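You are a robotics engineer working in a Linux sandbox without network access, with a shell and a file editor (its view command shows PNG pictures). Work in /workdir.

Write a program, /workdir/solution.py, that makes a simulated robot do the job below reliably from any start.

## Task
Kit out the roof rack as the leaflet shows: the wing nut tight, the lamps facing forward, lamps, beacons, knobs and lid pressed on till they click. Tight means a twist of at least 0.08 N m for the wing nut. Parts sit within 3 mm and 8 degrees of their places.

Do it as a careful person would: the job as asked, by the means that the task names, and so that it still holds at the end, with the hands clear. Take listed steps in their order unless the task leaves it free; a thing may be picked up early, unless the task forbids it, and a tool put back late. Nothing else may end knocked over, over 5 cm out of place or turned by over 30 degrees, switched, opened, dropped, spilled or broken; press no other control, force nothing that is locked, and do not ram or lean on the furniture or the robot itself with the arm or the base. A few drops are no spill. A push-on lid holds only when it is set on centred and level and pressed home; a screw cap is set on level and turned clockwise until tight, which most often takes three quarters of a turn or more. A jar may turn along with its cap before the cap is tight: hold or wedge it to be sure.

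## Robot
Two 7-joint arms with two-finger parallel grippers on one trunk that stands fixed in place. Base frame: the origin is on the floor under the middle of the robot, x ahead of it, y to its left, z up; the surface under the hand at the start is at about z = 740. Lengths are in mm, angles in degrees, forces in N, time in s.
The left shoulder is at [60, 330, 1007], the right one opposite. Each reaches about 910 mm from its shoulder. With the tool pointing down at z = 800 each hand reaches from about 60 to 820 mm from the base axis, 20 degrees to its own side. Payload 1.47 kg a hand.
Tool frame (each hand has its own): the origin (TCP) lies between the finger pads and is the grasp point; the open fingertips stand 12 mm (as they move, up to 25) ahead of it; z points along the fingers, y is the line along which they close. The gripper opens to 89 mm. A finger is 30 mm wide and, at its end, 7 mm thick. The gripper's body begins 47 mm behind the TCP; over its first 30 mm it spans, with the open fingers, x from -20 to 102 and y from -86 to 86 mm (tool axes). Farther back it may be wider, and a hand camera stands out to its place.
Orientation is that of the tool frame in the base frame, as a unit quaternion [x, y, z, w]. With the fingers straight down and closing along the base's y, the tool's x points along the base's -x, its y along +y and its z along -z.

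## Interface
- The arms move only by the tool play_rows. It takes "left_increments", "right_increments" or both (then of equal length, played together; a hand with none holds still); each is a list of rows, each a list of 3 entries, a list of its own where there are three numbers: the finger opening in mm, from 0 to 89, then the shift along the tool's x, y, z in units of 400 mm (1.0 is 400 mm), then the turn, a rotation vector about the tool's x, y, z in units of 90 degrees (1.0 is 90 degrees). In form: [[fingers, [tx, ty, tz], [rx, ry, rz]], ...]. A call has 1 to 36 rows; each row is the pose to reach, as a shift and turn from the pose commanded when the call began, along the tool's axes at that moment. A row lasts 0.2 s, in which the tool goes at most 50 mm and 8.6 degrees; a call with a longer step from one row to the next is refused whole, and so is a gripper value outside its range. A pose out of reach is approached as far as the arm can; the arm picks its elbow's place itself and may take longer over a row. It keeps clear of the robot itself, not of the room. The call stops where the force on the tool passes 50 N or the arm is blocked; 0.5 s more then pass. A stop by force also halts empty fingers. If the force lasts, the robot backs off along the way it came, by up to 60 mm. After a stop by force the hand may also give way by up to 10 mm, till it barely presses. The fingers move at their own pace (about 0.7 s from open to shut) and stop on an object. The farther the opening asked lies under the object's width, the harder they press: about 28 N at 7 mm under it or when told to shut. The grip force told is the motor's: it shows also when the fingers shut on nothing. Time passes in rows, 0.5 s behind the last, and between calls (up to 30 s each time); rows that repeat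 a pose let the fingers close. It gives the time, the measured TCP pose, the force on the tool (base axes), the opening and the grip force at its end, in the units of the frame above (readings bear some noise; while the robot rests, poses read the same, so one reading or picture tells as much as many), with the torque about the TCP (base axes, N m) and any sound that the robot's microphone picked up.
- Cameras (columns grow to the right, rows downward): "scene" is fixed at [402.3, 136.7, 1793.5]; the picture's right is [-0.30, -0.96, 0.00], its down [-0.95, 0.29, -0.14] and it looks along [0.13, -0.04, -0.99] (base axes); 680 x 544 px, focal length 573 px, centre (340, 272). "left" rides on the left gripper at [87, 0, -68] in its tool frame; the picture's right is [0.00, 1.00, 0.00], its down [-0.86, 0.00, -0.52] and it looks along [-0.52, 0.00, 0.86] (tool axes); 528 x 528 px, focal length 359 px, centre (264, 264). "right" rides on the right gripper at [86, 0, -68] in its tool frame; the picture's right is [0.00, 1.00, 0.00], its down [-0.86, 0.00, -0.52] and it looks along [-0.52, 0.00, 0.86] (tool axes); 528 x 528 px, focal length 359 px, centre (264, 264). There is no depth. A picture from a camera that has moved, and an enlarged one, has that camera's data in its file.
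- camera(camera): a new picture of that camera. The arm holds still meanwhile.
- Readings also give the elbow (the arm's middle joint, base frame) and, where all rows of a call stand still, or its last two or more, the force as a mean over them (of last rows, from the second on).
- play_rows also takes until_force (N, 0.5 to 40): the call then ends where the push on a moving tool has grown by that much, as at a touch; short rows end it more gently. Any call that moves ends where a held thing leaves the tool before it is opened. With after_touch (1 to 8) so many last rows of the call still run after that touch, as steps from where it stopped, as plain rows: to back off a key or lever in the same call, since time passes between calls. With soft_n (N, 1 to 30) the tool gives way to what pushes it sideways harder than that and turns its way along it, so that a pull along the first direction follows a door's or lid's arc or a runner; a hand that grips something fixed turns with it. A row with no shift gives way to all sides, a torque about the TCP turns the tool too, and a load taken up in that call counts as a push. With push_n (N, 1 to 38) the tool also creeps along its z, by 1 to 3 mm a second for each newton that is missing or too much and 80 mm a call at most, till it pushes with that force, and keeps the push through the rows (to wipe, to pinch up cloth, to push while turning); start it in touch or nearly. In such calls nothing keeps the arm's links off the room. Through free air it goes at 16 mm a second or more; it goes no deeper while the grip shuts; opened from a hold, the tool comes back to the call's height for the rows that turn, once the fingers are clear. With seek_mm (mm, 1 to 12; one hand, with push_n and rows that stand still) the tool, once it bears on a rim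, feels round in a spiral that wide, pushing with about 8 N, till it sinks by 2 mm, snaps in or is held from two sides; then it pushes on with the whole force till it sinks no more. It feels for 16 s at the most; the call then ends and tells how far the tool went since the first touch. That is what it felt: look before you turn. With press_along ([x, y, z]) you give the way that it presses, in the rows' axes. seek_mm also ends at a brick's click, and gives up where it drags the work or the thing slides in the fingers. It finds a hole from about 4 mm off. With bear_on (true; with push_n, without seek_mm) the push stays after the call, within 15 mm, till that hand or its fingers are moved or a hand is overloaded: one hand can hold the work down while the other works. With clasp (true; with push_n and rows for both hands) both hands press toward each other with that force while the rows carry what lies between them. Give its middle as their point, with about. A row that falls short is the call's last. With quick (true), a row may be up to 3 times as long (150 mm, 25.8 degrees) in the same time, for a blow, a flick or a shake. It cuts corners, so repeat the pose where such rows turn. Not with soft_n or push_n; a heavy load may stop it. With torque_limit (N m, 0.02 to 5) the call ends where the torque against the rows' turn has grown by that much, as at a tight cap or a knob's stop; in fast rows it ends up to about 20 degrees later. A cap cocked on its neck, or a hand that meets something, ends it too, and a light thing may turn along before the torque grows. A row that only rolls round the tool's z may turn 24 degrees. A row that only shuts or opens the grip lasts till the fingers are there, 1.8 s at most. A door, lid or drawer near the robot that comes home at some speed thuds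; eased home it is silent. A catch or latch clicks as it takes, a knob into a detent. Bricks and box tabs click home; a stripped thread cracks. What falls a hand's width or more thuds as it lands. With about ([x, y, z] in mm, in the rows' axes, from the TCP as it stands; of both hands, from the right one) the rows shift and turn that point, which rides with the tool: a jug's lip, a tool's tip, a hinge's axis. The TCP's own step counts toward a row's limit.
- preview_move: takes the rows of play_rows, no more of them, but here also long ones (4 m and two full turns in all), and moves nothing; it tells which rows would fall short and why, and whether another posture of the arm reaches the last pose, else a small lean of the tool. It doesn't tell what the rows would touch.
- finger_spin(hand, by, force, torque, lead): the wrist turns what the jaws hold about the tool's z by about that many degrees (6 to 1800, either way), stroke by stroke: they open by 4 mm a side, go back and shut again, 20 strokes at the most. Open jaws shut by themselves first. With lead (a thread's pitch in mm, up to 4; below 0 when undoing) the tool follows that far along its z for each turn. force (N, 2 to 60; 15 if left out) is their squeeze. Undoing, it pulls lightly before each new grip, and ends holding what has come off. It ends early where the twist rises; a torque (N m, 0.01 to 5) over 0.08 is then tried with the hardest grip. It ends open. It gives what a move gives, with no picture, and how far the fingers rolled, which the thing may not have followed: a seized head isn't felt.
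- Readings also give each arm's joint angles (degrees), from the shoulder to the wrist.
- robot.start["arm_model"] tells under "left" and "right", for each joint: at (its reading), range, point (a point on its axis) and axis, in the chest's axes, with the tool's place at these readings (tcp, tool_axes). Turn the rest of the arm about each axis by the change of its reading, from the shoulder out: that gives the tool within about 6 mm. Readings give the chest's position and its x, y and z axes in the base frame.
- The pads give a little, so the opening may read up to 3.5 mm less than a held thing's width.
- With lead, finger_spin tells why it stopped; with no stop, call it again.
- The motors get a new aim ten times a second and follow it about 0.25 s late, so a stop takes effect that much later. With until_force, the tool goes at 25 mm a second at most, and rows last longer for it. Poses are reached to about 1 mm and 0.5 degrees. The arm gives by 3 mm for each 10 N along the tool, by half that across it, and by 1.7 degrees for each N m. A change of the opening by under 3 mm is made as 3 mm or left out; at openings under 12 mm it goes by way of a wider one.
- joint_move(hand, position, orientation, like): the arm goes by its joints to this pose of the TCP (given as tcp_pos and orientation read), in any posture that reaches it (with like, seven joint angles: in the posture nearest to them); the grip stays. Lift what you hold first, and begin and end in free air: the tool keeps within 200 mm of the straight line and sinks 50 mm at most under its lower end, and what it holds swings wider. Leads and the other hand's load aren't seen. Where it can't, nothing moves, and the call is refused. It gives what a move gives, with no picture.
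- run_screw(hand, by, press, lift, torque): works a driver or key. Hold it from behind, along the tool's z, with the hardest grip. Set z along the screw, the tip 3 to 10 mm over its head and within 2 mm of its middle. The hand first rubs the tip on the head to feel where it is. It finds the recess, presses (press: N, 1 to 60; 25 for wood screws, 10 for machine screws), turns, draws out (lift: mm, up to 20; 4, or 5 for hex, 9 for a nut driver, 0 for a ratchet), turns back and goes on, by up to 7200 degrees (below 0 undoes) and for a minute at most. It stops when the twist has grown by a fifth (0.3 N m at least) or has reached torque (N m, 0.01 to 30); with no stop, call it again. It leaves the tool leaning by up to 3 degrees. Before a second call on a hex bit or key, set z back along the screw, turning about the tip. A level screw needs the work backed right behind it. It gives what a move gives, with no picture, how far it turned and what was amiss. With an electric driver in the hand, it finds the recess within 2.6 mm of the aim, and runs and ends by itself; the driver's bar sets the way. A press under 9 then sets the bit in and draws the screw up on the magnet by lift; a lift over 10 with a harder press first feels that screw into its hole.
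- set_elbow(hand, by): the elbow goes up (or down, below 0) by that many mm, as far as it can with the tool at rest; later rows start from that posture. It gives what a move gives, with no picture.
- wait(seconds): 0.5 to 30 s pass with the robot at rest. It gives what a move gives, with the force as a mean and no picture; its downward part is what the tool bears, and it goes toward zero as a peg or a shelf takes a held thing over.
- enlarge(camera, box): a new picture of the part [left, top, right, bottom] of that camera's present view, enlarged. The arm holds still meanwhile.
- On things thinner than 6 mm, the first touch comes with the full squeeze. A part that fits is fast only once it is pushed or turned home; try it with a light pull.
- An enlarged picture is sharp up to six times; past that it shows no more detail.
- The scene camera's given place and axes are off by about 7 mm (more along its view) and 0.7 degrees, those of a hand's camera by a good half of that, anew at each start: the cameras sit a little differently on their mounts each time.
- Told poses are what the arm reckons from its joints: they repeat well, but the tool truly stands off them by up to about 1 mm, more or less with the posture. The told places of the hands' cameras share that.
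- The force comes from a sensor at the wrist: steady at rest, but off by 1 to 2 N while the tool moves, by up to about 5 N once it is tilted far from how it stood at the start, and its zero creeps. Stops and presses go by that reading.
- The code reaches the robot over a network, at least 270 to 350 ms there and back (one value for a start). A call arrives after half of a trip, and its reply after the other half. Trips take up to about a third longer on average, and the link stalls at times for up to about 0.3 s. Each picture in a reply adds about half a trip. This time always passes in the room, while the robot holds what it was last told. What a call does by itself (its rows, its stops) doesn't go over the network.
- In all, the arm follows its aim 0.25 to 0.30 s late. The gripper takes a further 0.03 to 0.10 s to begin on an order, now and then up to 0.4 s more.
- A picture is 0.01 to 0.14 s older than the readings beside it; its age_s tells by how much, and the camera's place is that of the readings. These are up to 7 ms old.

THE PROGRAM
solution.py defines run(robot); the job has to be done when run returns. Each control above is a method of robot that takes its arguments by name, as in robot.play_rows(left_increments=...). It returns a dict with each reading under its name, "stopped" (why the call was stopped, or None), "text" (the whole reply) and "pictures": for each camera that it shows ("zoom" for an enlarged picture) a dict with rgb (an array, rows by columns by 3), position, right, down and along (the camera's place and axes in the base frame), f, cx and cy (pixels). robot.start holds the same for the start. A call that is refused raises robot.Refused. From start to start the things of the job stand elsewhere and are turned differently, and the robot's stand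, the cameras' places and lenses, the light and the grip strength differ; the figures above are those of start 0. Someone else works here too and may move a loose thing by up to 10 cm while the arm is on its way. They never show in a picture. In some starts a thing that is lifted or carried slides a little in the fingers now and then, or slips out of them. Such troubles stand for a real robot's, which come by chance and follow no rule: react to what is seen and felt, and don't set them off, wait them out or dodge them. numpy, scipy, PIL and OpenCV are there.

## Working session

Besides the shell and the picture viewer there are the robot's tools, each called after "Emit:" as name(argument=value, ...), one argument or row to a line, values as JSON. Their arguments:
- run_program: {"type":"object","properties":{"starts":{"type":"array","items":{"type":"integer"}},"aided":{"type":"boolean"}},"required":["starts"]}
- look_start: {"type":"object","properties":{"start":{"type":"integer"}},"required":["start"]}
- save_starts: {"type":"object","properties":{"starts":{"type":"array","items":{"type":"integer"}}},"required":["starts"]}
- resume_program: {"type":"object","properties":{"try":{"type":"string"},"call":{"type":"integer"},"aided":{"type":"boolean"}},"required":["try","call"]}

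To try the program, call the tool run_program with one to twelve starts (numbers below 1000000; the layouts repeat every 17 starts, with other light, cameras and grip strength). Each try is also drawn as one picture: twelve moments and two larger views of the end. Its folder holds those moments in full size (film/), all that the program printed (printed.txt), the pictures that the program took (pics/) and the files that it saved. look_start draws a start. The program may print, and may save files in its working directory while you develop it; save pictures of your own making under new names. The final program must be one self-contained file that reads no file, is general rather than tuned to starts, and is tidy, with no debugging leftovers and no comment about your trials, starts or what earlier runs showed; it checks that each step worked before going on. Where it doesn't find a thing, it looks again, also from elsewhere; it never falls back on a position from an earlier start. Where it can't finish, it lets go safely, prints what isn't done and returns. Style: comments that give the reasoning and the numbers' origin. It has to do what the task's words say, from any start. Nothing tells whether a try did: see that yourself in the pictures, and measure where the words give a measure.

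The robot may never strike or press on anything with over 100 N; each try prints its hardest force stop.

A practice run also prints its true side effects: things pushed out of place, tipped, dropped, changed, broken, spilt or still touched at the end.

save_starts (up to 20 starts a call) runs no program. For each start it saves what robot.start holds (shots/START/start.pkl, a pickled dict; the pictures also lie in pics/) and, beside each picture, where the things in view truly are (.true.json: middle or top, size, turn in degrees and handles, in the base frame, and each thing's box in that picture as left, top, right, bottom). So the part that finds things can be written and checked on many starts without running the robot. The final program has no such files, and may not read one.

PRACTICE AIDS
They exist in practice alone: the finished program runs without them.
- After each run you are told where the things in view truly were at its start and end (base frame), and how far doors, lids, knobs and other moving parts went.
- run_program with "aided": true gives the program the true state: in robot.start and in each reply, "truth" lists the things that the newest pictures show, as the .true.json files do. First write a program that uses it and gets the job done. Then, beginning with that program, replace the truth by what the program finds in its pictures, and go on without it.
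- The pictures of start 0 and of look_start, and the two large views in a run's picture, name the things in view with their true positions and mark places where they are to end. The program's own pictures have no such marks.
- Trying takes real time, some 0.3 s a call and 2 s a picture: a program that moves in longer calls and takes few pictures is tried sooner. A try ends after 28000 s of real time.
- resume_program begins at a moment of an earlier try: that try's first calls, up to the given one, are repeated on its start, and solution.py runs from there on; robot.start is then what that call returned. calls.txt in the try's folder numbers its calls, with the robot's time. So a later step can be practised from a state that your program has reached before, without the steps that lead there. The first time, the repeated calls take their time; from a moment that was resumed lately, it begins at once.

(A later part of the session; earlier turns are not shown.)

```bash
cd /workdir; cat src/e_finder.py src/f_arm.py
```

```text
# ---------------------------------------------------------------------------------------------
# Finding how a part lies: first by its coloured outline, then by its edges.
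# ---------------------------------------------------------------------------------------------

# A find has a pose, its colour match and share of edges found, both up to 1, and its evidence.
Find = collections.namedtuple('Find', 'pose colour edges evidence')
POSSIBLE, LIKELY, SURE = 0.15, 0.35, 0.6


def credit(found):
    """How far a find in enlarged pictures can be trusted. Shade may hide a part's colour, but
    wood grain and shadows do not give more than half of its edges."""
    if found is None or found.edges < 0.38:
        return 0
    return max(found.colour, 0) + 1.8 * max(found.edges - 0.55, 0)


class Window:
    """The colour scores round one spot of a picture, scaled so that the part is 36 pixels long."""
    PART, PLAY = 24, 14

    def __init__(self, view, scores, kind, spot):
        self.view, self.kind, self.to_camera = view, kind, inverse(view.pose)
        spot = moved(self.to_camera, spot)
        # Off the picture's middle, a thing is drawn out by the slant of its ray.
        self.zoom = 18 / (kind.shape.radius * view.f / spot[2] * np.linalg.norm(spot) / spot[2])
        self.origin, self.names = view.project(spot), sorted(scores)
        self.reach = self.PART + self.PLAY + int(200 / kind.shape.radius)
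        offsets = (np.arange(2 * self.reach) + 0.5 - self.reach) / self.zoom
        at = (np.stack(np.meshgrid(offsets, offsets), -1) + self.origin - 0.5).astype('f4')
        stack = np.dstack([scores[name] for name in self.names])
        known = cv2.remap(np.isfinite(stack).astype('f4'), at, None, cv2.INTER_LINEAR)
        stack = cv2.GaussianBlur(np.nan_to_num(stack), (0, 0), max(0.4 / self.zoom, 0.3))
        # Closing the maps covers glints, slots and treads.
        stack = cv2.morphologyEx(cv2.remap(stack, at, None, cv2.INTER_LINEAR), cv2.MORPH_CLOSE, disc(2))
        self.scores, self.known = (m.reshape(at.shape[:2] + (-1,)) for m in (stack, known))
        self.shown = self.known[self.reach - 14:self.reach + 14, self.reach - 14:self.reach + 14].max(2).mean()

    def pixels(self, points):
        return (self.view.project(moved(self.to_camera, points)) - self.origin) * self.zoom

    def draw(self, T):
        """The part's colours as they would show, round its middle."""
        shape, eye = self.kind.shape, moved(inverse(T), self.view.pose[:3, 3])
        uv = self.pixels(moved(T, shape.corners)) - self.pixels(moved(T, shape.middle)) + self.PART
        canvas = np.zeros((2 * self.PART, 2 * self.PART), 'u1')
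        for k in np.argsort(-np.linalg.norm(shape.centres - eye, axis=1)):
            paint(canvas, [uv[shape.starts[k]:shape.starts[k + 1]]], self.names.index(self.kind.colours[k]) + 1)
        return (canvas[..., None] == np.arange(1, len(self.names) + 1)).astype('f4')

    def corner(self, middles):
        """Where the drawing's corner falls when the part's middle is at these points."""
        return np.clip(np.round(self.pixels(middles)).astype(int) + self.reach - self.PART,
                       0, 2 * (self.reach - self.PART))

    def match(self, T):
        """The sums of the scores within the part's outline and in a band round it, and the area seen."""
        drawing = self.draw(T)
        x, y = self.corner(moved(T, self.kind.shape.middle))
        scores, known = (m[y:y + 2 * self.PART, x:x + 2 * self.PART] for m in (self.scores, self.known))
        band = cv2.dilate(drawing.sum(2), disc(5)) - cv2.dilate(drawing.sum(2), disc(1))
        spill = np.sum(band * scores[..., self.names.index(self.kind.colours[0])].clip(0))
        # Along an outline the colours are mixed, so only the core of each patch counts.
        core = cv2.erode(drawing, disc(1.2)).reshape(drawing.shape) * [name != 'pale' for name in self.names]
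        return np.array([np.sum(core * scores), spill, np.sum(core * known), np.sum(core)])


class Finder:
    """Finds a part near a spot in the pictures that show that spot best, and at least that share of it."""

    def __init__(self, scene, part, views, spot, least=0.4):
        self.scene, self.part, self.kind, self.spot = scene, part, part.kind, spot
        views = [view for view in views if np.all(np.abs(view.pixels(spot) / view.size - 0.5) < 0.5)]
        windows = [Window(view, scene.unclaimed(view, part, spot[2]), part.kind, spot) for view in views]
        self.windows = sorted((w for w in windows if w.shown >= least), key=lambda w: w.zoom / (w.shown + 0.01) ** 3)[:3]
        self.sights = [(w.view, self.kind.shape, scene.veil(w.view, part)) for w in self.windows]

    def agreement(self, T):
        """How well the colours bear a pose out, up to 1, and how many pictures' worth of it was seen."""
        inside, spill, seen, whole = sum((window.match(T) for window in self.windows), np.zeros(4))
        return (inside - spill) / max(seen, 1), seen / max(whole, 1) * len(self.windows)

    def outline_matches(self):
        """The poses whose outlines match best: every way of resting at every yaw, then tilted from
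        the best of these, as a part may lie over the board's edge."""
        shape = self.kind.shape
        steps = np.linspace(-1, 1, 31) * (12 + shape.radius * 0.4)
        xy = box(self.spot[0] + steps, self.spot[1] + steps, [0])
        around = self.scene.ground.at(box(self.spot[0] + steps * 2, self.spot[1] + steps * 2, [0]))
        levels = np.unique(np.round(around - self.scene.table)) + self.scene.table
        # On the rack it may lie on a fitting or on another part.
        if levels[-1] > self.scene.rack[2, 3] - 1:
            top = max([levels[-1] + 25] + [other.top for other in self.scene.others(self.part) if other.place is not None])
            levels = np.concatenate([levels, np.arange(levels[-1] + 3, min(top + 12, self.spot[2] + 15), 3)])
        feet = np.vstack([xy + level * Z for level in levels])
        # One picture cannot tell the height, so the level right under the part is favoured a little.
        favour = -4 * np.minimum(np.abs(self.scene.ground.at(feet) - feet[:, 2]), 9) / 9

        def place(R):
            rise = -moved(R, shape.corners - shape.middle)[:, 2].min()
            middles, total = feet + rise * Z, favour
            T = shift(middles[len(xy) // 2]) @ R @ shift(-shape.middle)
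            for window in self.windows:
                x, y = window.corner(middles).T
                total = total + cv2.matchTemplate(window.scores, window.draw(T), cv2.TM_CCORR)[y, x]
            return total.max(), R, shift(middles[total.argmax()]) @ R @ shift(-shape.middle)

        starts = []
        for rest in self.kind.rests:
            period = 360 if abs(rest[2]) < 1 else 360 // self.kind.fold if self.kind.fold else 1
            tries = [place(turn(Z, yaw) @ swing(rest, Z)) for yaw in range(0, period, 15)]
            starts += [t for k, t in enumerate(tries) if t[0] >= max(tries[k - 1][0], tries[(k + 1) % len(tries)][0])]
        starts.sort(key=lambda t: -t[0])
        poses = []
        for start in starts[:5]:
            if start[0] < 0.6 * starts[0][0]:
                break
            climbed = start
            for step in 12, 12, 12, 6, 6, 3:
                tries = [place(turn(axis, sign * step) @ climbed[1]) for axis in (X, Y, Z) for sign in (1, -1)]
                climbed = max([climbed] + tries, key=lambda t: t[0])
            poses.append(climbed[2])
            if angle_between(start[1][2, :3], climbed[1][2, :3]) > 5:
                poses.append(start[2])
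        return poses

    def refine(self, T, spread, reaches, axes=np.eye(3), loose=0.3, slide=False):
        """Fits a pose to the edges. It shifts and turns about its middle, by the given spread
        along these axes; each picture may be off by the arm's own error."""
        pivot = pose(axes, moved(T, self.kind.shape.middle))
        cameras = [w.to_camera for w in self.windows]

        def place(x):
            return [shift(*error, 0) @ camera @ pivot @ nudge(x[:6]) @ inverse(pivot) @ T
                    for camera, error in zip(cameras, x[6:].reshape(-1, 2))]

        x, found, sought = fit_edges(self.sights, place, list(spread) + [loose] * 2 * len(cameras), reaches, slide)
        T = pivot @ nudge(x[:6]) @ inverse(pivot) @ T
        colour, seen = self.agreement(T)
        # Evidence weighs poses against each other: edges found count for one, edges missed against it.
        evidence = found.sum() - 0.4 * sought.sum() + colour * seen * 6 * self.kind.shape.radius
        edges = found.sum() / max(sought.sum(), 1)
        return Find(T, colour * min(1, seen / 0.6) * min(1, edges / 0.6), edges, evidence)

    def settle(self, found):
        """A part that lies within 6 degrees of a way of resting is taken to lie just so, and on the
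        ground if that is within 2.5 mm, as long as the edges agree."""
        up, shape = found.pose[2, :3], self.kind.shape
        rests = self.kind.rests + [unit(up * [1, 1, 0] + 1e-6 * X)] * self.kind.rolls
        rest = min(rests, key=lambda r: angle_between(r, up))
        if angle_between(rest, up) < 6:
            level = about(moved(found.pose, shape.middle), swing(found.pose[:3, :3] @ rest, Z)) @ found.pose
            corners = moved(level, shape.corners)
            sunk = np.max(self.scene.ground.at(corners) - corners[:, 2])
            grounded = abs(sunk) < 2.5
            level = self.refine(raised(level, sunk * grounded), [1, 1, 0.3 if grounded else 1, 0.01, 0.01, 3], (1.5, 0.6))
            if level.edges > found.edges - 0.05:
                return level
        return found

    def follow(self, T):
        """Corrects a pose that is known to a millimetre or two."""
        return self.settle(self.refine(T, [2, 2, 1.5, 4, 4, 6], (2.5, 1.2, 0.7))) if self.windows else None

    def best(self, expected=None):
        if not self.windows:
            return None
        finds = [self.follow(T) for T in self.outline_matches() + ([] if expected is None else [expected])]
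        return max(finds, key=lambda found: found.evidence, default=None)

    def confirm(self, T):
        """Corrects a pose by one more picture, which cannot tell the height. None if the part has gone."""
        if self.windows:
            found = self.refine(T, [1.5, 1.5, 0.2, 0.3, 0.3, 1.5], (2, 1, 0.6), loose=0.01)
            if credit(found) > POSSIBLE:
                return found
        return None

    def in_hand(self, tool, held, was_down):
        """Corrects the pose of a held part, which can slide and turn only along the pads. One picture
        shows a slide only across its line of sight, so a part is taken to slide downward: as the
        hand stands now, or as it stood when it took the part (was_down, in the tool's frame)."""
        def tried(way, slide, twist, spread):
            way = unit(way * [1, 0, 1])
            T = tool @ shift(slide * way) @ about(moved(held, self.kind.shape.middle), turn(Y, twist)) @ held
            axes = tool[:3, :3] @ np.array([np.cross(Y, way), Y, way]).T
            return self.refine(T, [0.7, 0.3, spread, 0.5, 2 * spread, 0.5], (2.2, 1, 0.6), axes, loose=0.01)

        def merit(find):
            # The hand's own shade hides colours, so a poor colour does not count against a pose.
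            return find.edges + 0.25 * max(find.colour, 0)

        down = -tool[2, :3]
        found = tried(down, 0, 0, 1)
        if found.edges < 0.8:
            ways = [down] + [was_down] * int(angle_between(down, was_down) > 20)
            slid = max((tried(way, slide, 0, 2.5) for way in ways for slide in (-6, -3, 3, 6, 9, 12, 15, 19)), key=merit)
            note('  slid?', found[1:3], slid[1:3])  # DEV
            if merit(slid) > merit(found) + 0.1:
                found = slid
        return found


# ---------------------------------------------------------------------------------------------
# The arms: what they can reach, what they would touch, and how they are moved.
# ---------------------------------------------------------------------------------------------

class Stuck(Exception):
    """A step cannot go on as planned."""


class Chain:
    """The joints of one arm, from the model that the robot tells. Angles in radians."""

    def __init__(self, model, chest):
        self.rest = np.radians(model['at'])
        self.low, self.high = np.radians(model['range']).T
        self.axes = unit(np.array(model['axis']) @ chest[:3, :3].T)
        self.points = moved(chest, np.array(model['point']))
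        self.tool = chest @ pose(Rotation.from_matrix(np.array(model['tool_axes']).T).as_matrix(), model['tcp'])
        self.shoulder = self.points[0]

    def forward(self, joints):
        """For rows of joint angles: the tool's pose, and a point on each axis and its direction."""
        n = len(joints)
        R, p = np.tile(np.eye(3), (n, 1, 1)), np.zeros((n, 3))
        points, axes = np.empty((2, n, 7, 3))
        sin, cos = np.sin(joints - self.rest), np.cos(joints - self.rest)
        for j, (point, axis) in enumerate(zip(self.points, self.axes)):
            points[:, j], axes[:, j], K = R @ point + p, R @ axis, np.cross(np.eye(3), axis)
            R = R @ (np.eye(3) + sin[:, j, None, None] * K + (1 - cos[:, j, None, None]) * (K @ K))
            p = points[:, j] - R @ point
        return poses(R, p) @ self.tool, points, axes

    def solve(self, goals, seed=None, rounds=24):
        """Joint angles for tool poses, by damped least squares with the elbow drawn upward.
        Returns them, whether each pose is reached, and the points on the axes."""
        joints = np.array(np.broadcast_to(self.rest if seed is None else seed, (len(goals), 7)))
        for k in range(rounds + 1):
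            T, points, axes = self.forward(joints)
            off = Rotation.from_matrix(goals[:, :3, :3] @ T[:, :3, :3].transpose(0, 2, 1)).as_rotvec()
            miss = np.hstack([(goals[:, :3, 3] - T[:, :3, 3]) / 300, off])
            if k == rounds:
                return joints, np.linalg.norm(miss, axis=1) < 0.006, points
            rates = np.concatenate([np.cross(axes, T[:, None, :3, 3] - points) / 300, axes], 2)
            J = rates.transpose(0, 2, 1)
            drift = joints * [0, 0, -0.2, 0, 0, 0, 0] * (k < rounds - 5)
            step = drift + (rates @ np.linalg.solve(J @ rates + 1e-3 * np.eye(6), miss[..., None] - J @ drift[..., None]))[..., 0]
            joints += step / np.maximum(1, np.abs(step).max(1, keepdims=True) / 0.5)
            joints[:, 6] = (joints[:, 6] + np.pi) % (2 * np.pi) - np.pi
            joints[:, :6] = np.clip(joints[:, :6], self.low[:6], self.high[:6])

    def strain(self, goals, room):
        """A price for each tool pose, infinite where it is out of reach or the arm would touch
        something. The robot picks its own elbow, so the joints keep well off their limits: the
        elbow is straight at 23 degrees, the wrist at 0, and past 130 the camera meets the forearm."""
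        joints, reached, points = self.solve(goals)
        elbow, roll, wrist, spin = np.degrees(joints[:, 3:]).T
        margins = np.array([(elbow - 46) / 25, (160 - elbow) / 15, (wrist - 14) / 20, (128 - wrist) / 20,
                            (115 - np.abs(roll)) / 30, (163 - np.abs(spin)) / 15, (points[:, 5, 0] - 170) / 60])
        links = np.stack([points[:, 6], points[:, 5], (points[:, 5] + points[:, 3]) / 2], 1)
        fine = reached & (margins > 0).all(0) & (links[..., 2] - 70 > room.wide.at(links)).all(1)
        return np.where(fine, 4 * np.square(1 - margins.clip(0, 1)).sum(0), np.inf)


def skin(pieces, spacing):
    """Points all over the faces of convex pieces, about that far apart."""
    points = []
    for piece in pieces:
        for a, b, c in piece[ConvexHull(piece).simplices]:
            n = int(np.ceil(2 * max(np.linalg.norm([b - a, c - a, c - b], axis=1)) / spacing))
            s, t = (np.argwhere(np.add.outer(np.arange(n + 1), np.arange(n + 1)) <= n) / n).T
            points.append(a + s[:, None] * (b - a) + t[:, None] * (c - a))
    points = np.vstack(list(pieces) + points)
    return points[np.unique(np.round(points / spacing), axis=0, return_index=True)[1]]


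@functools.cache
def hand_points(width, opening):
    """Points on the hand while it closes from an opening to a width: those on the rims of the
    fingers, which come close to things, and those on all the rest."""
    def rim(half, top, tip, ys):
        down, across = np.arange(tip, top, -3), np.linspace(-half, half, int(half / 1.5) + 1)
        return [box((-half, half), ys, down), box(across, ys, [tip])]

    tip, outer = fingertip(width), opening / 2 + 7
    plate = np.linspace(width / 2 + 1, outer, int((outer - width / 2) / 3) + 1)
    finger = np.vstack(rim(15, tip - 42, tip, plate) + rim(8, tip - 42, tip - 8, [outer + 3.5, outer + 7]))
    return np.vstack([finger, finger * [1, -1, 1]]), skin(jaw_pieces(opening)[2::3] + BODY_PIECES, 14)


class Room:
    """The heights of everything but one part, widened by several margins."""

    def __init__(self, scene, without=None):
        relief = scene.relief(without).add(scene.on_table(NEXT_DOOR))
        self.tight, self.loose, self.roomy = (relief.widened(radius) for radius in (1.5, 4.5, 12))
        self.wide = Relief(relief.centre, cv2.dilate(relief.heights, np.ones((121, 121))))

    @staticmethod
    def headroom(relief, tools, points):
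        """How far the points, carried by each tool pose, stay over the heights."""
        batches = np.array_split(tools.astype('f4'), len(tools) // 500 + 1)
        carried = (points.astype('f4') @ T[:, :3, :3].transpose(0, 2, 1) + T[:, None, :3, 3] for T in batches)
        return np.concatenate([(p[..., 2] - relief.at(p)).min(1) for p in carried])

    def crowding(self, tools, width, opening):
        """A price for how near the hand comes to things, infinite where it might touch. Parts and
        heights are known to about 0.5 mm, so the fingers keep 1 mm off and the rest 6 mm."""
        fingers, rest = hand_points(width, opening)
        price = np.full(len(tools), np.inf)
        free = np.nonzero(self.headroom(self.tight, tools, fingers[::9]) > 1)[0]
        free = free[self.headroom(self.roomy, tools[free], rest) > 6]
        tools = tools[free]
        # Jaws that do not close level come in on a slant.
        gap = np.minimum(*(self.headroom(self.tight, backed_off(tools, way), fingers) for way in (0, 14)))
        near = self.headroom(self.loose, tools, fingers) < 0
        price[free] = np.where(gap > 1, 4 / np.maximum(gap, 1) + 3 * near, np.inf)
        return price


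def backed_off(tools, way):
    """Tool poses moved by that way along the steepest line between the pads."""
    closing = tools[..., :3, 1]
    result = tools.copy()
    result[..., :3, 3] += way * unit(Z - closing[..., 2:] * closing)
    return result


def paced(path, mm, degrees=7.6):
    """Poses along a path, no more than that far apart. A row may go 50 mm and 8.6 degrees."""
    turns = Rotation.from_matrix(path[:, :3, :3])
    effort = np.maximum(np.linalg.norm(np.diff(path[:, :3, 3], axis=0), axis=1) / mm,
                        np.degrees((turns[:-1].inv() * turns[1:]).magnitude()) / degrees)
    done = np.concatenate([[0], np.cumsum(effort + 1e-6)])
    at = np.linspace(0, done[-1], int(np.ceil(done[-1])) + 1)[1:]
    return poses(Slerp(done, turns)(at).as_matrix(), np.stack([np.interp(at, done, p) for p in path[:, :3, 3].T], 1))


# What a hand holds: the part, its pose in the tool's frame, its width between the pads, and
# the tool pose at which it was taken.
Load = collections.namedtuple('Load', 'part held width taken')


class Arm:
    """One arm with its hand and camera."""

    def __init__(self, robot, side):
        self.robot, self.side, self.lens = robot, side, Lens()
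        start = robot.start
        chest = pose(Rotation.from_matrix(np.array(start['chest axes']).T).as_matrix(), start['chest position'])
        self.chain = Chain(start['arm_model'][side], chest)
        self.whole = start['pictures'][side]
        self.opening = 89    # as last asked for
        self.load = None
        self.sounds = []
        # The pictures tell a place of the tool that lies up to 1 mm from that of the readings.
        self.bias = View(self.whole, self.lens, 89).told[:3, 3] - start[f'{side}_tcp_pos']
        self.read(start)

    def read(self, reply):
        """Takes in the readings of a reply. Returns why the call was stopped, or None."""
        def reading(name):
            return np.array(reply[f'{self.side}_{name}'])

        self.tool = pose(Rotation.from_quat(reading('orientation')).as_matrix(),
                         reading('tcp_pos') + self.bias + self.lens.offset)
        self.joints, self.gap = np.radians(reading('joint angles')), float(reading('finger_gap'))
        self.force, self.torque = reading('contact_force'), reading('wrist_torque')
        self.sounds += re.findall('heard: (.*)', reply['text'])
        trace(self, reply)  # DEV
        # The opening may read 3.5 mm less than the width of what is held.
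        if self.load and ('left the tool' in (reply['stopped'] or '') or self.gap < self.load.width - 5):
            part, held, self.load = self.load.part, self.load.held, None
            part.left_at = moved(self.tool @ held, part.kind.shape.middle)
            raise Stuck(f'the {part.kind.name} slipped out of the fingers')
        return reply['stopped']

    def play(self, path, opening=None, **options):
        """Plays a row for each tool pose of the path. Returns why it ended early, or None."""
        self.opening = self.opening if opening is None else float(np.clip(opening, 0, 89))
        path = np.array(path)
        while len(path):
            steps = inverse(self.tool) @ path[:36]
            turns = rotation_vector(steps)
            # A rotation vector cannot say more than half a turn.
            count = len(list(itertools.takewhile(lambda v: np.linalg.norm(v) < 179, turns)))
            rows = [[self.opening, list(T[:3, 3] / 400), list(v / 90)] for T, v in zip(steps[:count], turns)]
            try:
                stopped = self.read(self.robot.play_rows(**{self.side + '_increments': rows}, **options))
            except self.robot.Refused as refusal:
                raise Stuck(f'a move was refused: {refusal}')
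            off = inverse(path[count - 1]) @ self.tool
            if stopped or not options and (np.linalg.norm(off[:3, 3]) > 12 or np.linalg.norm(rotation_vector(off)) > 4):
                return stopped or 'out of reach'
            path = path[count:]
        return None

    def move(self, goal, mm=25, opening=None, **options):
        """Goes straight to a pose, by so many mm a row."""
        return self.play(paced(np.array([self.tool, goal]), mm), opening, **options)

    def grip(self, opening):
        self.play([self.tool], opening)

    def push(self, newtons, rows=6, **options):
        """Presses straight down."""
        return self.play([self.tool] * rows, push_n=newtons, press_along=list(-self.tool[2, :3]), **options)

    def clicked(self):
        return any('snap' in sound or 'click' in sound for sound in self.sounds)

    def route(self, goal, room):
        """A path to a pose that keeps 15 mm over everything. The hand turns as it would if all
        joints went evenly, so no joint is wound past its end. Where the straight way is out of
        reach, the path bows toward a place where the arm is at ease."""
        end, reached, _ = self.chain.solve(goal[None])
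        share = np.linspace(0, 1, 41)[:, None]
        blend = self.joints + share * (end - self.joints)
        points = np.vstack([p[::3] for p in hand_points(round(self.gap), 89)]
                           + ([moved(self.load.held, self.load.part.kind.shape.corners)] if self.load else []))
        line = self.tool[:3, 3] + share * (goal[:3, 3] - self.tool[:3, 3])
        ease = self.chain.shoulder * [1, 0.6, 1] + [420, 0, -60]
        for bow in (0, 0.3, 0.6, 1) if reached[0] else ():
            path = poses(self.chain.forward(blend)[0][:, :3, :3], line + bow * np.sin(np.pi * share) * (ease - line))
            path[0], path[-1] = self.tool, goal
            lift = (15 - room.headroom(room.roomy, path, points)).clip(0)
            lift = ndimage.maximum_filter1d(lift, 5)
            # Rise first and sink last, with no dips between.
            height = path[:, 2, 3] + lift
            path[:, 2, 3] = np.minimum(np.maximum.accumulate(height), np.maximum.accumulate(height[::-1])[::-1])
            joints, fine, _ = self.chain.solve(path, blend)
            if fine.all() and np.abs(np.diff(joints, axis=0)).max() < 0.6 and joints[:, 3].min() > np.radians(34):
                return np.concatenate([[self.tool], path, [goal]]), end[0]
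        return None, end[0]

    def travel(self, goal, room, opening=None):
        """Goes to a pose through free air."""
        path, joints = self.route(goal, room)
        stopped = 'out of reach' if path is None else self.play(paced(path, 40), opening)
        if stopped == 'out of reach':
            # The robot finds its own way by the joints, but that may sag by 50 mm and swings wide.
            high = pose(goal[:3, :3], [*goal[:2, 3], max(goal[2, 3], self.chain.shoulder[2] - 60)])
            self.move(shift(0, 0, max(high[2, 3] - self.tool[2, 3], 0)) @ self.tool, 40, opening)
            try:
                stopped = self.read(self.robot.joint_move(
                    hand=self.side, position=list(high[:3, 3]), like=list(np.degrees(joints)),
                    orientation=list(Rotation.from_matrix(goal[:3, :3]).as_quat()))) or self.move(goal, 40)
            except self.robot.Refused as refusal:
                stopped = str(refusal)
        if stopped:
            raise Stuck(f'the {self.side} arm did not get there: {stopped}')

    def picture(self, points=None, margin=0):
        """A whole picture, or an enlarged one of these points with a margin in mm."""
        if points is None:
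            picture = self.robot.camera(camera=self.side)['pictures'][self.side]
        else:
            points, f = moved(inverse(self.tool @ self.lens.mount), points), self.whole['f']
            uv = [self.whole['cx'], self.whole['cy']] + f * points[:, :2] / points[:, 2:]
            size = len(self.whole['rgb'])
            # Pictures are sharp up to six times.
            side = int(np.clip(np.ptp(uv, axis=0).max() + 2 * margin * f / points[:, 2].mean(), size / 6, size))
            left, top = (int(c) for c in np.clip((uv.min(0) + uv.max(0) - side) / 2, 0, size - side))
            picture = self.robot.enlarge(camera=self.side, box=[left, top, left + side, top + side])['pictures']['zoom']
        view = View(picture, self.lens, self.gap, self.load)
        # The camera's place is told more finely than the tool's, and after the arm has settled.
        self.bias += 0.15 * np.clip((view.tool - self.tool)[:3, 3], -1, 1)
        self.tool = view.tool
        keep(self, view, picture)  # DEV
        return view
```

```bash
cd /workdir; cat src/g_planner.py src/h_eyes.py
```

```text
# ---------------------------------------------------------------------------------------------
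# Planning: which hand takes a part how, and where it puts it down.
# ---------------------------------------------------------------------------------------------

# A move takes a part with a tool pose in the part's own frame, and leaves it at a pose.
Move = collections.namedtuple('Move', 'price arm start grip width end')
PICK_PLAY, RELEASE_PLAY = 7, 5    # by how much the fingers stand wider than the part


@functools.cache
def grips_of(kind):
    """All ways to hold a kind of part: tool poses in its frame by direction and place on the pad,
    each direction's width and firmness, and a price that rises as the pads cover less of their patch."""
    places = box((0, -5, 5, -9, 9, -12, 12), [0], (-9, -4, 0, 1.5, 3, 4.5, 6.5, 9, 12))
    tools, holds, prices = [], [], []
    for hold in kind.holds:
        patch = box(*(np.linspace(low, high, 1 + 15 * (high > low)) for low, high in (hold.xs, hold.ys, hold.zs)))
        jaw, tip = shift(patch.mean(0)) @ swing(Y, hold.closing), fingertip(hold.width)
        covers = []
        for flip, pitch in itertools.product((0, 180), range(-180, 180, 5)):
            T = jaw @ turn(Y, pitch) @ turn(Z, flip) @ poses(np.eye(3), places - tip * Z)
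            x, _, z = np.moveaxis((patch - T[:, None, :3, 3]) @ T[:, :3, :3], -1, 0)
            # The part must stay short of the links behind the fingers.
            deepest = tip - ((kind.shape.corners - T[:, None, :3, 3]) @ T[0, :3, 2]).min(1)
            covers.append(((np.abs(x) < 14) & (z < tip - 1.3) & (z > tip - 36)).mean(1) * (deepest < 50))
            tools.append(T)
            holds.append(hold)
        share = np.array(covers) / np.max(covers)
        prices.append(np.where(share > 0.3, 3 / np.maximum(share, 0.3) + np.abs(places[:, 0]) / 6, np.inf))
    return np.array(tools), np.array([h.width for h in holds]), np.array([h.firm for h in holds]), np.vstack(prices)


def alike(kind, T):
    """The poses that look like this one. A round part is first rolled so that its y lies level."""
    if kind.fold == 0 and np.hypot(*T[2, :2]) > 0.02:
        T = T @ turn(Z, np.degrees(np.arctan2(T[2, 1], T[2, 0])))
    return np.array([T @ turn(Z, yaw) for yaw in np.arange(0, 360, 360 / (kind.fold or 24))])


class Planner:
    """Plans the next move of a part toward its place. A part that does not stand upright is first
    stood on a free spot of the board: it is taken with the hand leaning one way and put down
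    with it leaning the other way. Where no arm reaches for that, it is first laid down anew."""

    def __init__(self, scene, arms, part, shunned):
        self.scene, self.arms, self.part, self.kind, self.shunned = scene, arms, part, part.kind, shunned
        self.room = Room(scene, part)
        self.grips, self.widths, self.firm, self.prices = grips_of(part.kind)

    def table(self, places, play, wanted=True, lean_price=0.04):
        """The price of holding the part at each of these poses, by arm, pose and grip."""
        tools = places[:, None] @ self.grips[:, 0]
        lean = angle_between(tools[..., :3, 2], -Z)
        slant = np.degrees(np.arcsin(np.abs(tools[..., 2, 1]).clip(0, 1)))
        possible = (lean < 72) & (slant < 32)
        price = np.full(lean.shape + self.prices.shape[1:], np.inf)
        for width in set(self.widths):
            i, j, k = np.nonzero((possible & (self.widths == width))[..., None] & np.isfinite(self.prices) & wanted)
            price[i, j, k] = self.room.crowding(places[i] @ self.grips[j, k], width, min(width + play, 89))
        price += (lean_price * lean + 0.08 * slant)[..., None]
        i, j = np.nonzero(np.isfinite(price).any(2))
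        tools = places[i] @ self.grips[j, price[i, j].argmin(1)]
        strain = np.full((len(self.arms),) + lean.shape, np.inf)
        for a, arm in enumerate(self.arms if len(i) else []):
            strain[a, i, j] = arm.chain.strain(tools, self.room)
            for side, T in self.shunned:
                same = (angle_between(tools[:, :3, 0], T[:3, 0]) < 8) & (angle_between(tools[:, :3, 2], T[:3, 2]) < 8)
                strain[a, i, j] += 15 * (same & (side == arm.side) & (np.linalg.norm(tools[:, :3, 3] - T[:3, 3], axis=1) < 40))
        return (price + strain[..., None]).astype('f4')

    def cheapest(self, starts, taking, ends, leaving):
        """The cheapest move by two tables, or None."""
        total = taking.min(1) + self.prices + leaving.min(1)
        a, j, k = np.unravel_index(total.argmin(), total.shape)
        if not np.isfinite(total[a, j, k]):
            return None
        start, end = starts[taking[a, :, j, k].argmin()], ends[leaving[a, :, j, k].argmin()]
        return Move(total[a, j, k], self.arms[a], start, self.grips[j, k], self.widths[j], end)

    def onward(self, places, leaving):
        """For each of these poses, the price of the cheapest move from it."""
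        taking = self.table(places, PICK_PLAY, np.isfinite(leaving).any((0, 1)))
        return (taking + (self.prices + leaving.min(1))[:, None]).min((0, 2, 3))

    def spots(self):
        """A roomy spot on the board to either side of the rack, as near the robot as may be."""
        relief, station = self.scene.relief(self.part), self.scene.station
        raised = relief.heights > station[2, 3] + BOARD + 1
        space = Relief(relief.centre, cv2.distanceTransform((~raised).astype('u1'), cv2.DIST_L2, 5))
        spots = []
        for side in 1, -1:
            grid = moved(station, box(np.arange(-145, 135, 5), side * np.arange(100, 280, 5), [BOARD]))
            merit = np.minimum(space.at(grid), 75) - 0.1 * np.linalg.norm(grid[:, :2] - [520, 100 * side], axis=1)
            spots.append(grid[np.where(space.at(grid) > self.kind.shape.radius + 8, merit, merit - 100).argmax()])
        return spots

    def resting(self, rest, spots, short=0, coming=Z):
        """Poses on these spots with that side up, at all yaws, and short of it by so many degrees."""
        R = swing(rest, Z)
        if short:
            R = R @ turn(np.cross(coming, rest), short)
        corners = moved(R, self.kind.shape.corners - self.kind.shape.middle)
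        places = [shift(spot - corners[:, 2].min() * Z) @ turn(Z, yaw) @ R @ shift(-self.kind.shape.middle)
                  for spot in spots for yaw in range(0, 360, 30)]
        return np.array(places)

    def setting_down(self, rest, spots, coming, later, wanted):
        """Poses and table for putting the part down with that side up, with the later prices added."""
        shorts = (0, self.kind.rock / 2, self.kind.rock) if 45 < angle_between(coming, rest) < 135 else (0,)
        ends = np.concatenate([self.resting(rest, spots, short, coming) for short in shorts])
        extra = np.concatenate([later + 8 * short / max(self.kind.rock, 1) for short in shorts])
        ends, extra = ends[np.isfinite(extra)], extra[np.isfinite(extra)]
        if not len(ends):
            raise Stuck(f'there is no spot from which the {self.kind.name} could go on')
        return ends, self.table(ends, PICK_PLAY, wanted) + extra[:, None, None].astype('f4')

    def plan(self, goal):
        """Returns the next move, and whether it ends at the goal."""
        starts, goals = alike(self.kind, self.part.pose), alike(self.kind, goal)
        taking = self.table(starts, PICK_PLAY)
        wanted = np.isfinite(taking).any((0, 1))
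        mounting = self.table(goals, RELEASE_PLAY, self.firm[:, None], lean_price=0.2)
        up = starts[0][2, :3]
        # The tilt of a small part is not seen well enough to make up for it, so it is stood flat first.
        upright = angle_between(up, Z) < (32 if self.kind.shape.radius > 40 else 4)
        direct = self.cheapest(starts, taking, goals, mounting) if upright else None
        if direct and direct.price < 25:
            return direct, True
        spots = self.spots()
        from_upright = self.onward(self.resting(Z, spots), mounting)
        moves = [self.cheapest(starts, taking, *self.setting_down(Z, spots, up, from_upright, wanted))]
        if direct and (not moves[0] or direct.price < moves[0].price + 10):
            return direct, True
        # Laying it down anew is one more move, which is given the price of 10 for its own risks.
        if up[2] < 0.5 and any(r[2] == 0 for r in self.kind.rests) and (not moves[0] or moves[0].price > 45):
            rest = min((r for r in self.kind.rests if r[2] == 0), key=lambda r: angle_between(r, up))
            from_lying = self.onward(self.resting(rest, spots), self.setting_down(Z, spots, rest, from_upright, True)[1])
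            moves.append(self.cheapest(starts, taking, *self.setting_down(rest, spots, up, from_lying + 10, wanted)))
        if not any(moves):
            raise Stuck(f'no hand can take the {self.kind.name} as it lies')
        return min((move for move in moves if move), key=lambda move: move.price), False


# ---------------------------------------------------------------------------------------------
# Looking: the survey of the table, and close looks at single parts.
# ---------------------------------------------------------------------------------------------

DOWN = turn(Y, 180)    # fingers straight down, the camera on the robot's side


def aimed(R, spot, distance):
    """The tool pose, turned as R, at which the camera looks at a spot from that far."""
    return shift(spot - moved(R @ MOUNT, distance * Z)) @ R


class Eyes:
    """Moves the cameras about and keeps the scene up to date."""

    def __init__(self, robot):
        self.arms = [Arm(robot, side) for side in ('left', 'right')]
        self.scene, self.working = None, None

    def park(self, arm):
        """Out to its own side, where the other arm never comes."""
        aside = pose((turn(Z, 180) @ DOWN)[:3, :3], arm.chain.shoulder * [1, 1.55, 1] + [210, 0, 40])
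        if np.linalg.norm(arm.tool[:3, 3] - aside[:3, 3]) > 30:
            arm.travel(aside, Room(self.scene))

    def travel(self, arm, goal, opening=None):
        if arm is not self.working:
            self.park(self.arms[arm is self.arms[0]])
            self.working = arm
        arm.travel(goal, Room(self.scene), opening)

    def find_station(self):
        """Finds the rack roughly, from where the hands are or else from higher up and farther out."""
        # The hands start over the table, whose height the task gives as about 740.
        views = []
        for step in None, (-40, 0, 60), (60, 60, 0), (60, -120, 0):
            for arm in self.arms:
                if step:
                    arm.move(shift(step) @ arm.tool, 40)
                views.append(arm.picture())
            rack = find_rack(views, 740)
            if rack is not None:
                self.scene = Scene(rack, find_leaflet(views, rack))
                return
        raise Stuck('the rack is nowhere to be seen')

    def sweep(self, arm, spots, yaw=180):
        """Whole pictures from 330 mm over these spots of the board, given in the station's frame."""
        views, room = [], Room(self.scene)
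        for x, y in spots:
            spot = moved(self.scene.station, np.array([x, y, BOARD]))
            # Straight down if the arm can, else more and more on a slant.
            R = turn(Z, yaw) @ DOWN @ turn(Y, 31.16)
            away = np.cross(spot - arm.chain.shoulder, Z)
            goals = np.array([aimed(turn(away, lean) @ R, spot, 330) for lean in (0, -12, 12, -24, 24, 36, 48)])
            fine = np.isfinite(arm.chain.strain(goals, room) + room.crowding(goals, 89, 89))
            if fine.any():
                self.travel(arm, goals[fine.argmax()], 89)
                views.append(arm.picture())
        return views

    def sweep_table(self, arm, yaw=180):
        side = np.sign(arm.chain.shoulder[1])
        return self.sweep(arm, [(x, side * y) for x, y in ((-130, 260), (120, 260), (120, 70), (-130, 70))], yaw)

    def go_and_see(self, spot, distance, part=None, seen_from=(), arms=None):
        """Brings a camera to where it has a clear view of a spot, from another side than before."""
        room, options = Room(self.scene), []
        hiding = self.scene.relief(part)
        for arm in arms or self.arms:
            away = np.cross(spot - arm.chain.shoulder, Z)
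            goals = np.array([aimed(turn(away, lean) @ turn(Z, yaw) @ DOWN, spot, distance)
                              for lean in (0, 15, 30, 45) for yaw in range(0, 360, 20)])
            rays = -(goals @ MOUNT)[:, :3, 2]
            line = spot + np.arange(12, 90, 3.)[:, None, None] * rays
            price = arm.chain.strain(goals, room) + room.crowding(goals, 89, 89)
            price += 15 * (line[..., 2] < hiding.at(line) + 4).any(0) + np.abs(angle_between(rays, Z) - 35) / 4
            price += np.degrees(np.abs(arm.chain.solve(goals)[0] - arm.joints).max(1)) / 40 + 4 * (arm is not self.working)
            for view in seen_from:
                price += (55 - angle_between(rays, view.pose[:3, 3] - spot)).clip(0) / 2
            options.append((price.min(), arm, goals[price.argmin()]))
        price, arm, goal = min(options, key=lambda option: option[0])
        if not np.isfinite(price):
            raise Stuck('no camera can be brought to a place that has to be seen')
        self.travel(arm, goal, 89)
        return arm

    def feel_height(self, arm, rack):
        """Touches the lamp bar between its pins with shut fingers. Returns the deck's height as
        the arm reckons it, and a picture of the fingers half shut."""
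        turns = np.array([rack @ shift(LAMP_PINS[0][0], 0, BAR + fingertip(0)) @ turn(Z, yaw) @ DOWN for yaw in (0, 180)])
        touch = turns[arm.chain.strain(turns, Room(self.scene)).argmin()]
        self.travel(arm, shift(0, 0, 45) @ touch, 20)
        fingers = arm.picture()
        arm.move(shift(0, 0, 12) @ touch, 8, 0)
        if not arm.move(shift(0, 0, -7) @ touch, 1, until_force=3):
            raise Stuck('the lamp bar was not felt where it was seen')
        height = arm.tool[2, 3] - fingertip(arm.gap) - BAR
        arm.move(shift(0, 0, 45) @ touch, 10)
        return height, fingers

    def calibrate(self, arm, views):
        """Finds where the camera sits on this hand. Returns the rack's pose as this arm reckons
        it, and three more pictures of the rack from the sides."""
        arm.lens.mount = find_fingers(views[-2:])
        rack, sides = self.scene.rack, []
        for _ in range(3):
            self.go_and_see(moved(rack, np.array([-30, 0, 0])), 270, seen_from=sides or views[-1:], arms=[arm])
            sides.append(arm.picture())
        rack = fit_rack(sides, [view.behind_jaws for view in sides], rack, [9, 9, 6, 0.2, 0.2, 2], (12, 3, 1.5), True)[0]
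        arm.lens.mount, rack, _ = calibrate(views[-2:], sides + views[-2:], rack, 6)
        rack[2, 3], fingers = self.feel_height(arm, rack)
        arm.lens.mount, rack, share = calibrate(views[-2:] + [fingers], sides + views[-2:], rack, 0.3)
        note('calibrated', arm.side, share, six(rack), six(inverse(MOUNT) @ arm.lens.mount))  # DEV
        if share < 0.35:
            raise Stuck(f'the rack does not fit the pictures of the {arm.side} camera')
        arm.lens.grey = deck_colour(sides + views[-2:], rack)
        return rack, sides

    def survey(self):
        """Calibrates both cameras and looks for all parts."""
        self.find_station()
        views, racks = [], []
        for arm in self.arms:
            own = self.sweep_table(arm)
            rack, sides = self.calibrate(arm, own)
            views, racks = views + own + sides, racks + [rack]
        rack = level_pose(np.mean(racks, 0))
        for arm, own in zip(self.arms, racks):
            arm.lens.offset = (rack - own)[:3, 3]
            arm.tool = shift(arm.lens.offset) @ arm.tool
        self.scene = Scene(rack, find_leaflet(views, rack))
        doubts = {part: self.scene.search(part, views) for part in self.scene.parts}
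        note('survey', [(p.kind.name, f and round(float(f.colour), 2)) for p, f in doubts.items()])  # DEV
        for part, found in doubts.items():
            if found is None or found.colour < SURE:
                with contextlib.suppress(Stuck):
                    self.locate(part, views)

    def glance(self, arm, but=None):
        """Takes a whole picture, follows the rack in it, and marks the loose parts that it no longer
        shows where they were. Returns the rack's pose as the arm reckons it in this posture."""
        scene, view = self.scene, arm.picture()
        veils, spread = [scene.veil(view)], np.array([1.5, 1.5, 0.6, 0.1, 0.1, 0.5])
        rack, found, sought = fit_rack([view], veils, scene.rack, spread, (2.5, 1.2, 0.7))
        note('glance', view.call, six(inverse(scene.rack) @ rack), found / max(sought, 1), sought)  # DEV
        # A rack that has kept its place shows over half of its edges.
        if sought > 100 and found < 0.5 * sought:
            wide = fit_rack([view], veils, scene.rack, spread * [4, 4, 1, 1, 1, 4], (10, 3, 1.2, 0.7), True)
            note('  wide', six(inverse(scene.rack) @ wide[0]), wide[1] / max(wide[2], 1), wide[2])  # DEV
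            if wide[1] > 1.2 * found:
                rack, found, sought = wide
        if found > max(0.42 * sought, 100):
            scene.move_rack(level_pose(rack, scene.station[2, 3]))
        elif sought > 500:
            scene.rack_doubted = True
            raise Stuck('the rack is no longer where it was')
        for part in scene.others(None):
            if part.place is None and part is not but:
                colour, seen = Finder(scene, part, [view], part.middle).agreement(part.pose)
                if seen > 0.7 and colour < -0.2:
                    note('gone', part.kind.name, part.middle, colour)  # DEV
                    part.doubted = True
        return rack if found > 0.42 * sought else scene.rack

    def find_rack_again(self):
        """Looks for the rack from high up, starting from its last pose and from its grey outline."""
        scene, views = self.scene, []
        for _ in range(2):
            views.append(self.go_and_see(scene.rack[:3, 3], 330, seen_from=views).picture())
        fits = []
        for guess in scene.rack, find_rack(views, scene.table):
            if guess is not None:
                scene.move_rack(guess)
                veils = [scene.veil(view) for view in views]
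                fits.append(fit_rack(views, veils, guess, [9, 9, 0.6, 0.1, 0.1, 3], (12, 3, 1.2, 0.7), True))
        rack, found, sought = max(fits, key=lambda fit: fit[1])
        note('rack again', six(rack), found / sought)  # DEV
        scene.move_rack(level_pose(rack, scene.station[2, 3]))
        scene.rack_doubted = False

    def look_at(self, part):
        """Takes close looks at a part from two sides. Returns whether it is there."""
        spot, radius, views = part.middle, part.kind.shape.radius, []
        for _ in range(2):
            arm = self.go_and_see(spot, 170 + radius, part, views)
            if not views:
                self.glance(arm, part)
            views.append(arm.picture(spot[None], radius + 14))
        found = Finder(self.scene, part, views, spot, least=0).best(part.pose)
        show('look', part, views, found)  # DEV
        part.pose, part.doubted = found.pose if credit(found) > LIKELY else None, False
        return part.pose is not None

    def locate(self, part, views=()):
        """Finds out just how a part lies. If it is not where it was, looks round that place, then
        all over the table, then all over it again from the other side."""
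        if part.pose is not None:
            part.left_at = part.middle
            if self.look_at(part):
                return
        last = part.left_at

        def nearby():
            if last is None:
                return []
            arm = self.go_and_see(last, 330, part)
            first = arm.picture()
            return [first, self.go_and_see(last, 330, part, [first]).picture()]

        for look in (lambda: views, nearby, lambda: [v for arm in self.arms for v in self.sweep_table(arm)],
                     lambda: [v for arm in self.arms for v in self.sweep_table(arm, 90) + self.sweep_table(arm, 270)]):
            pictures, wrong = look(), []
            while pictures and len(wrong) < 3 and self.scene.search(part, pictures, wrong):
                wrong.append(part.middle)
                if self.look_at(part):
                    return
        raise Stuck(f'the {part.kind.name} is nowhere to be seen')
```

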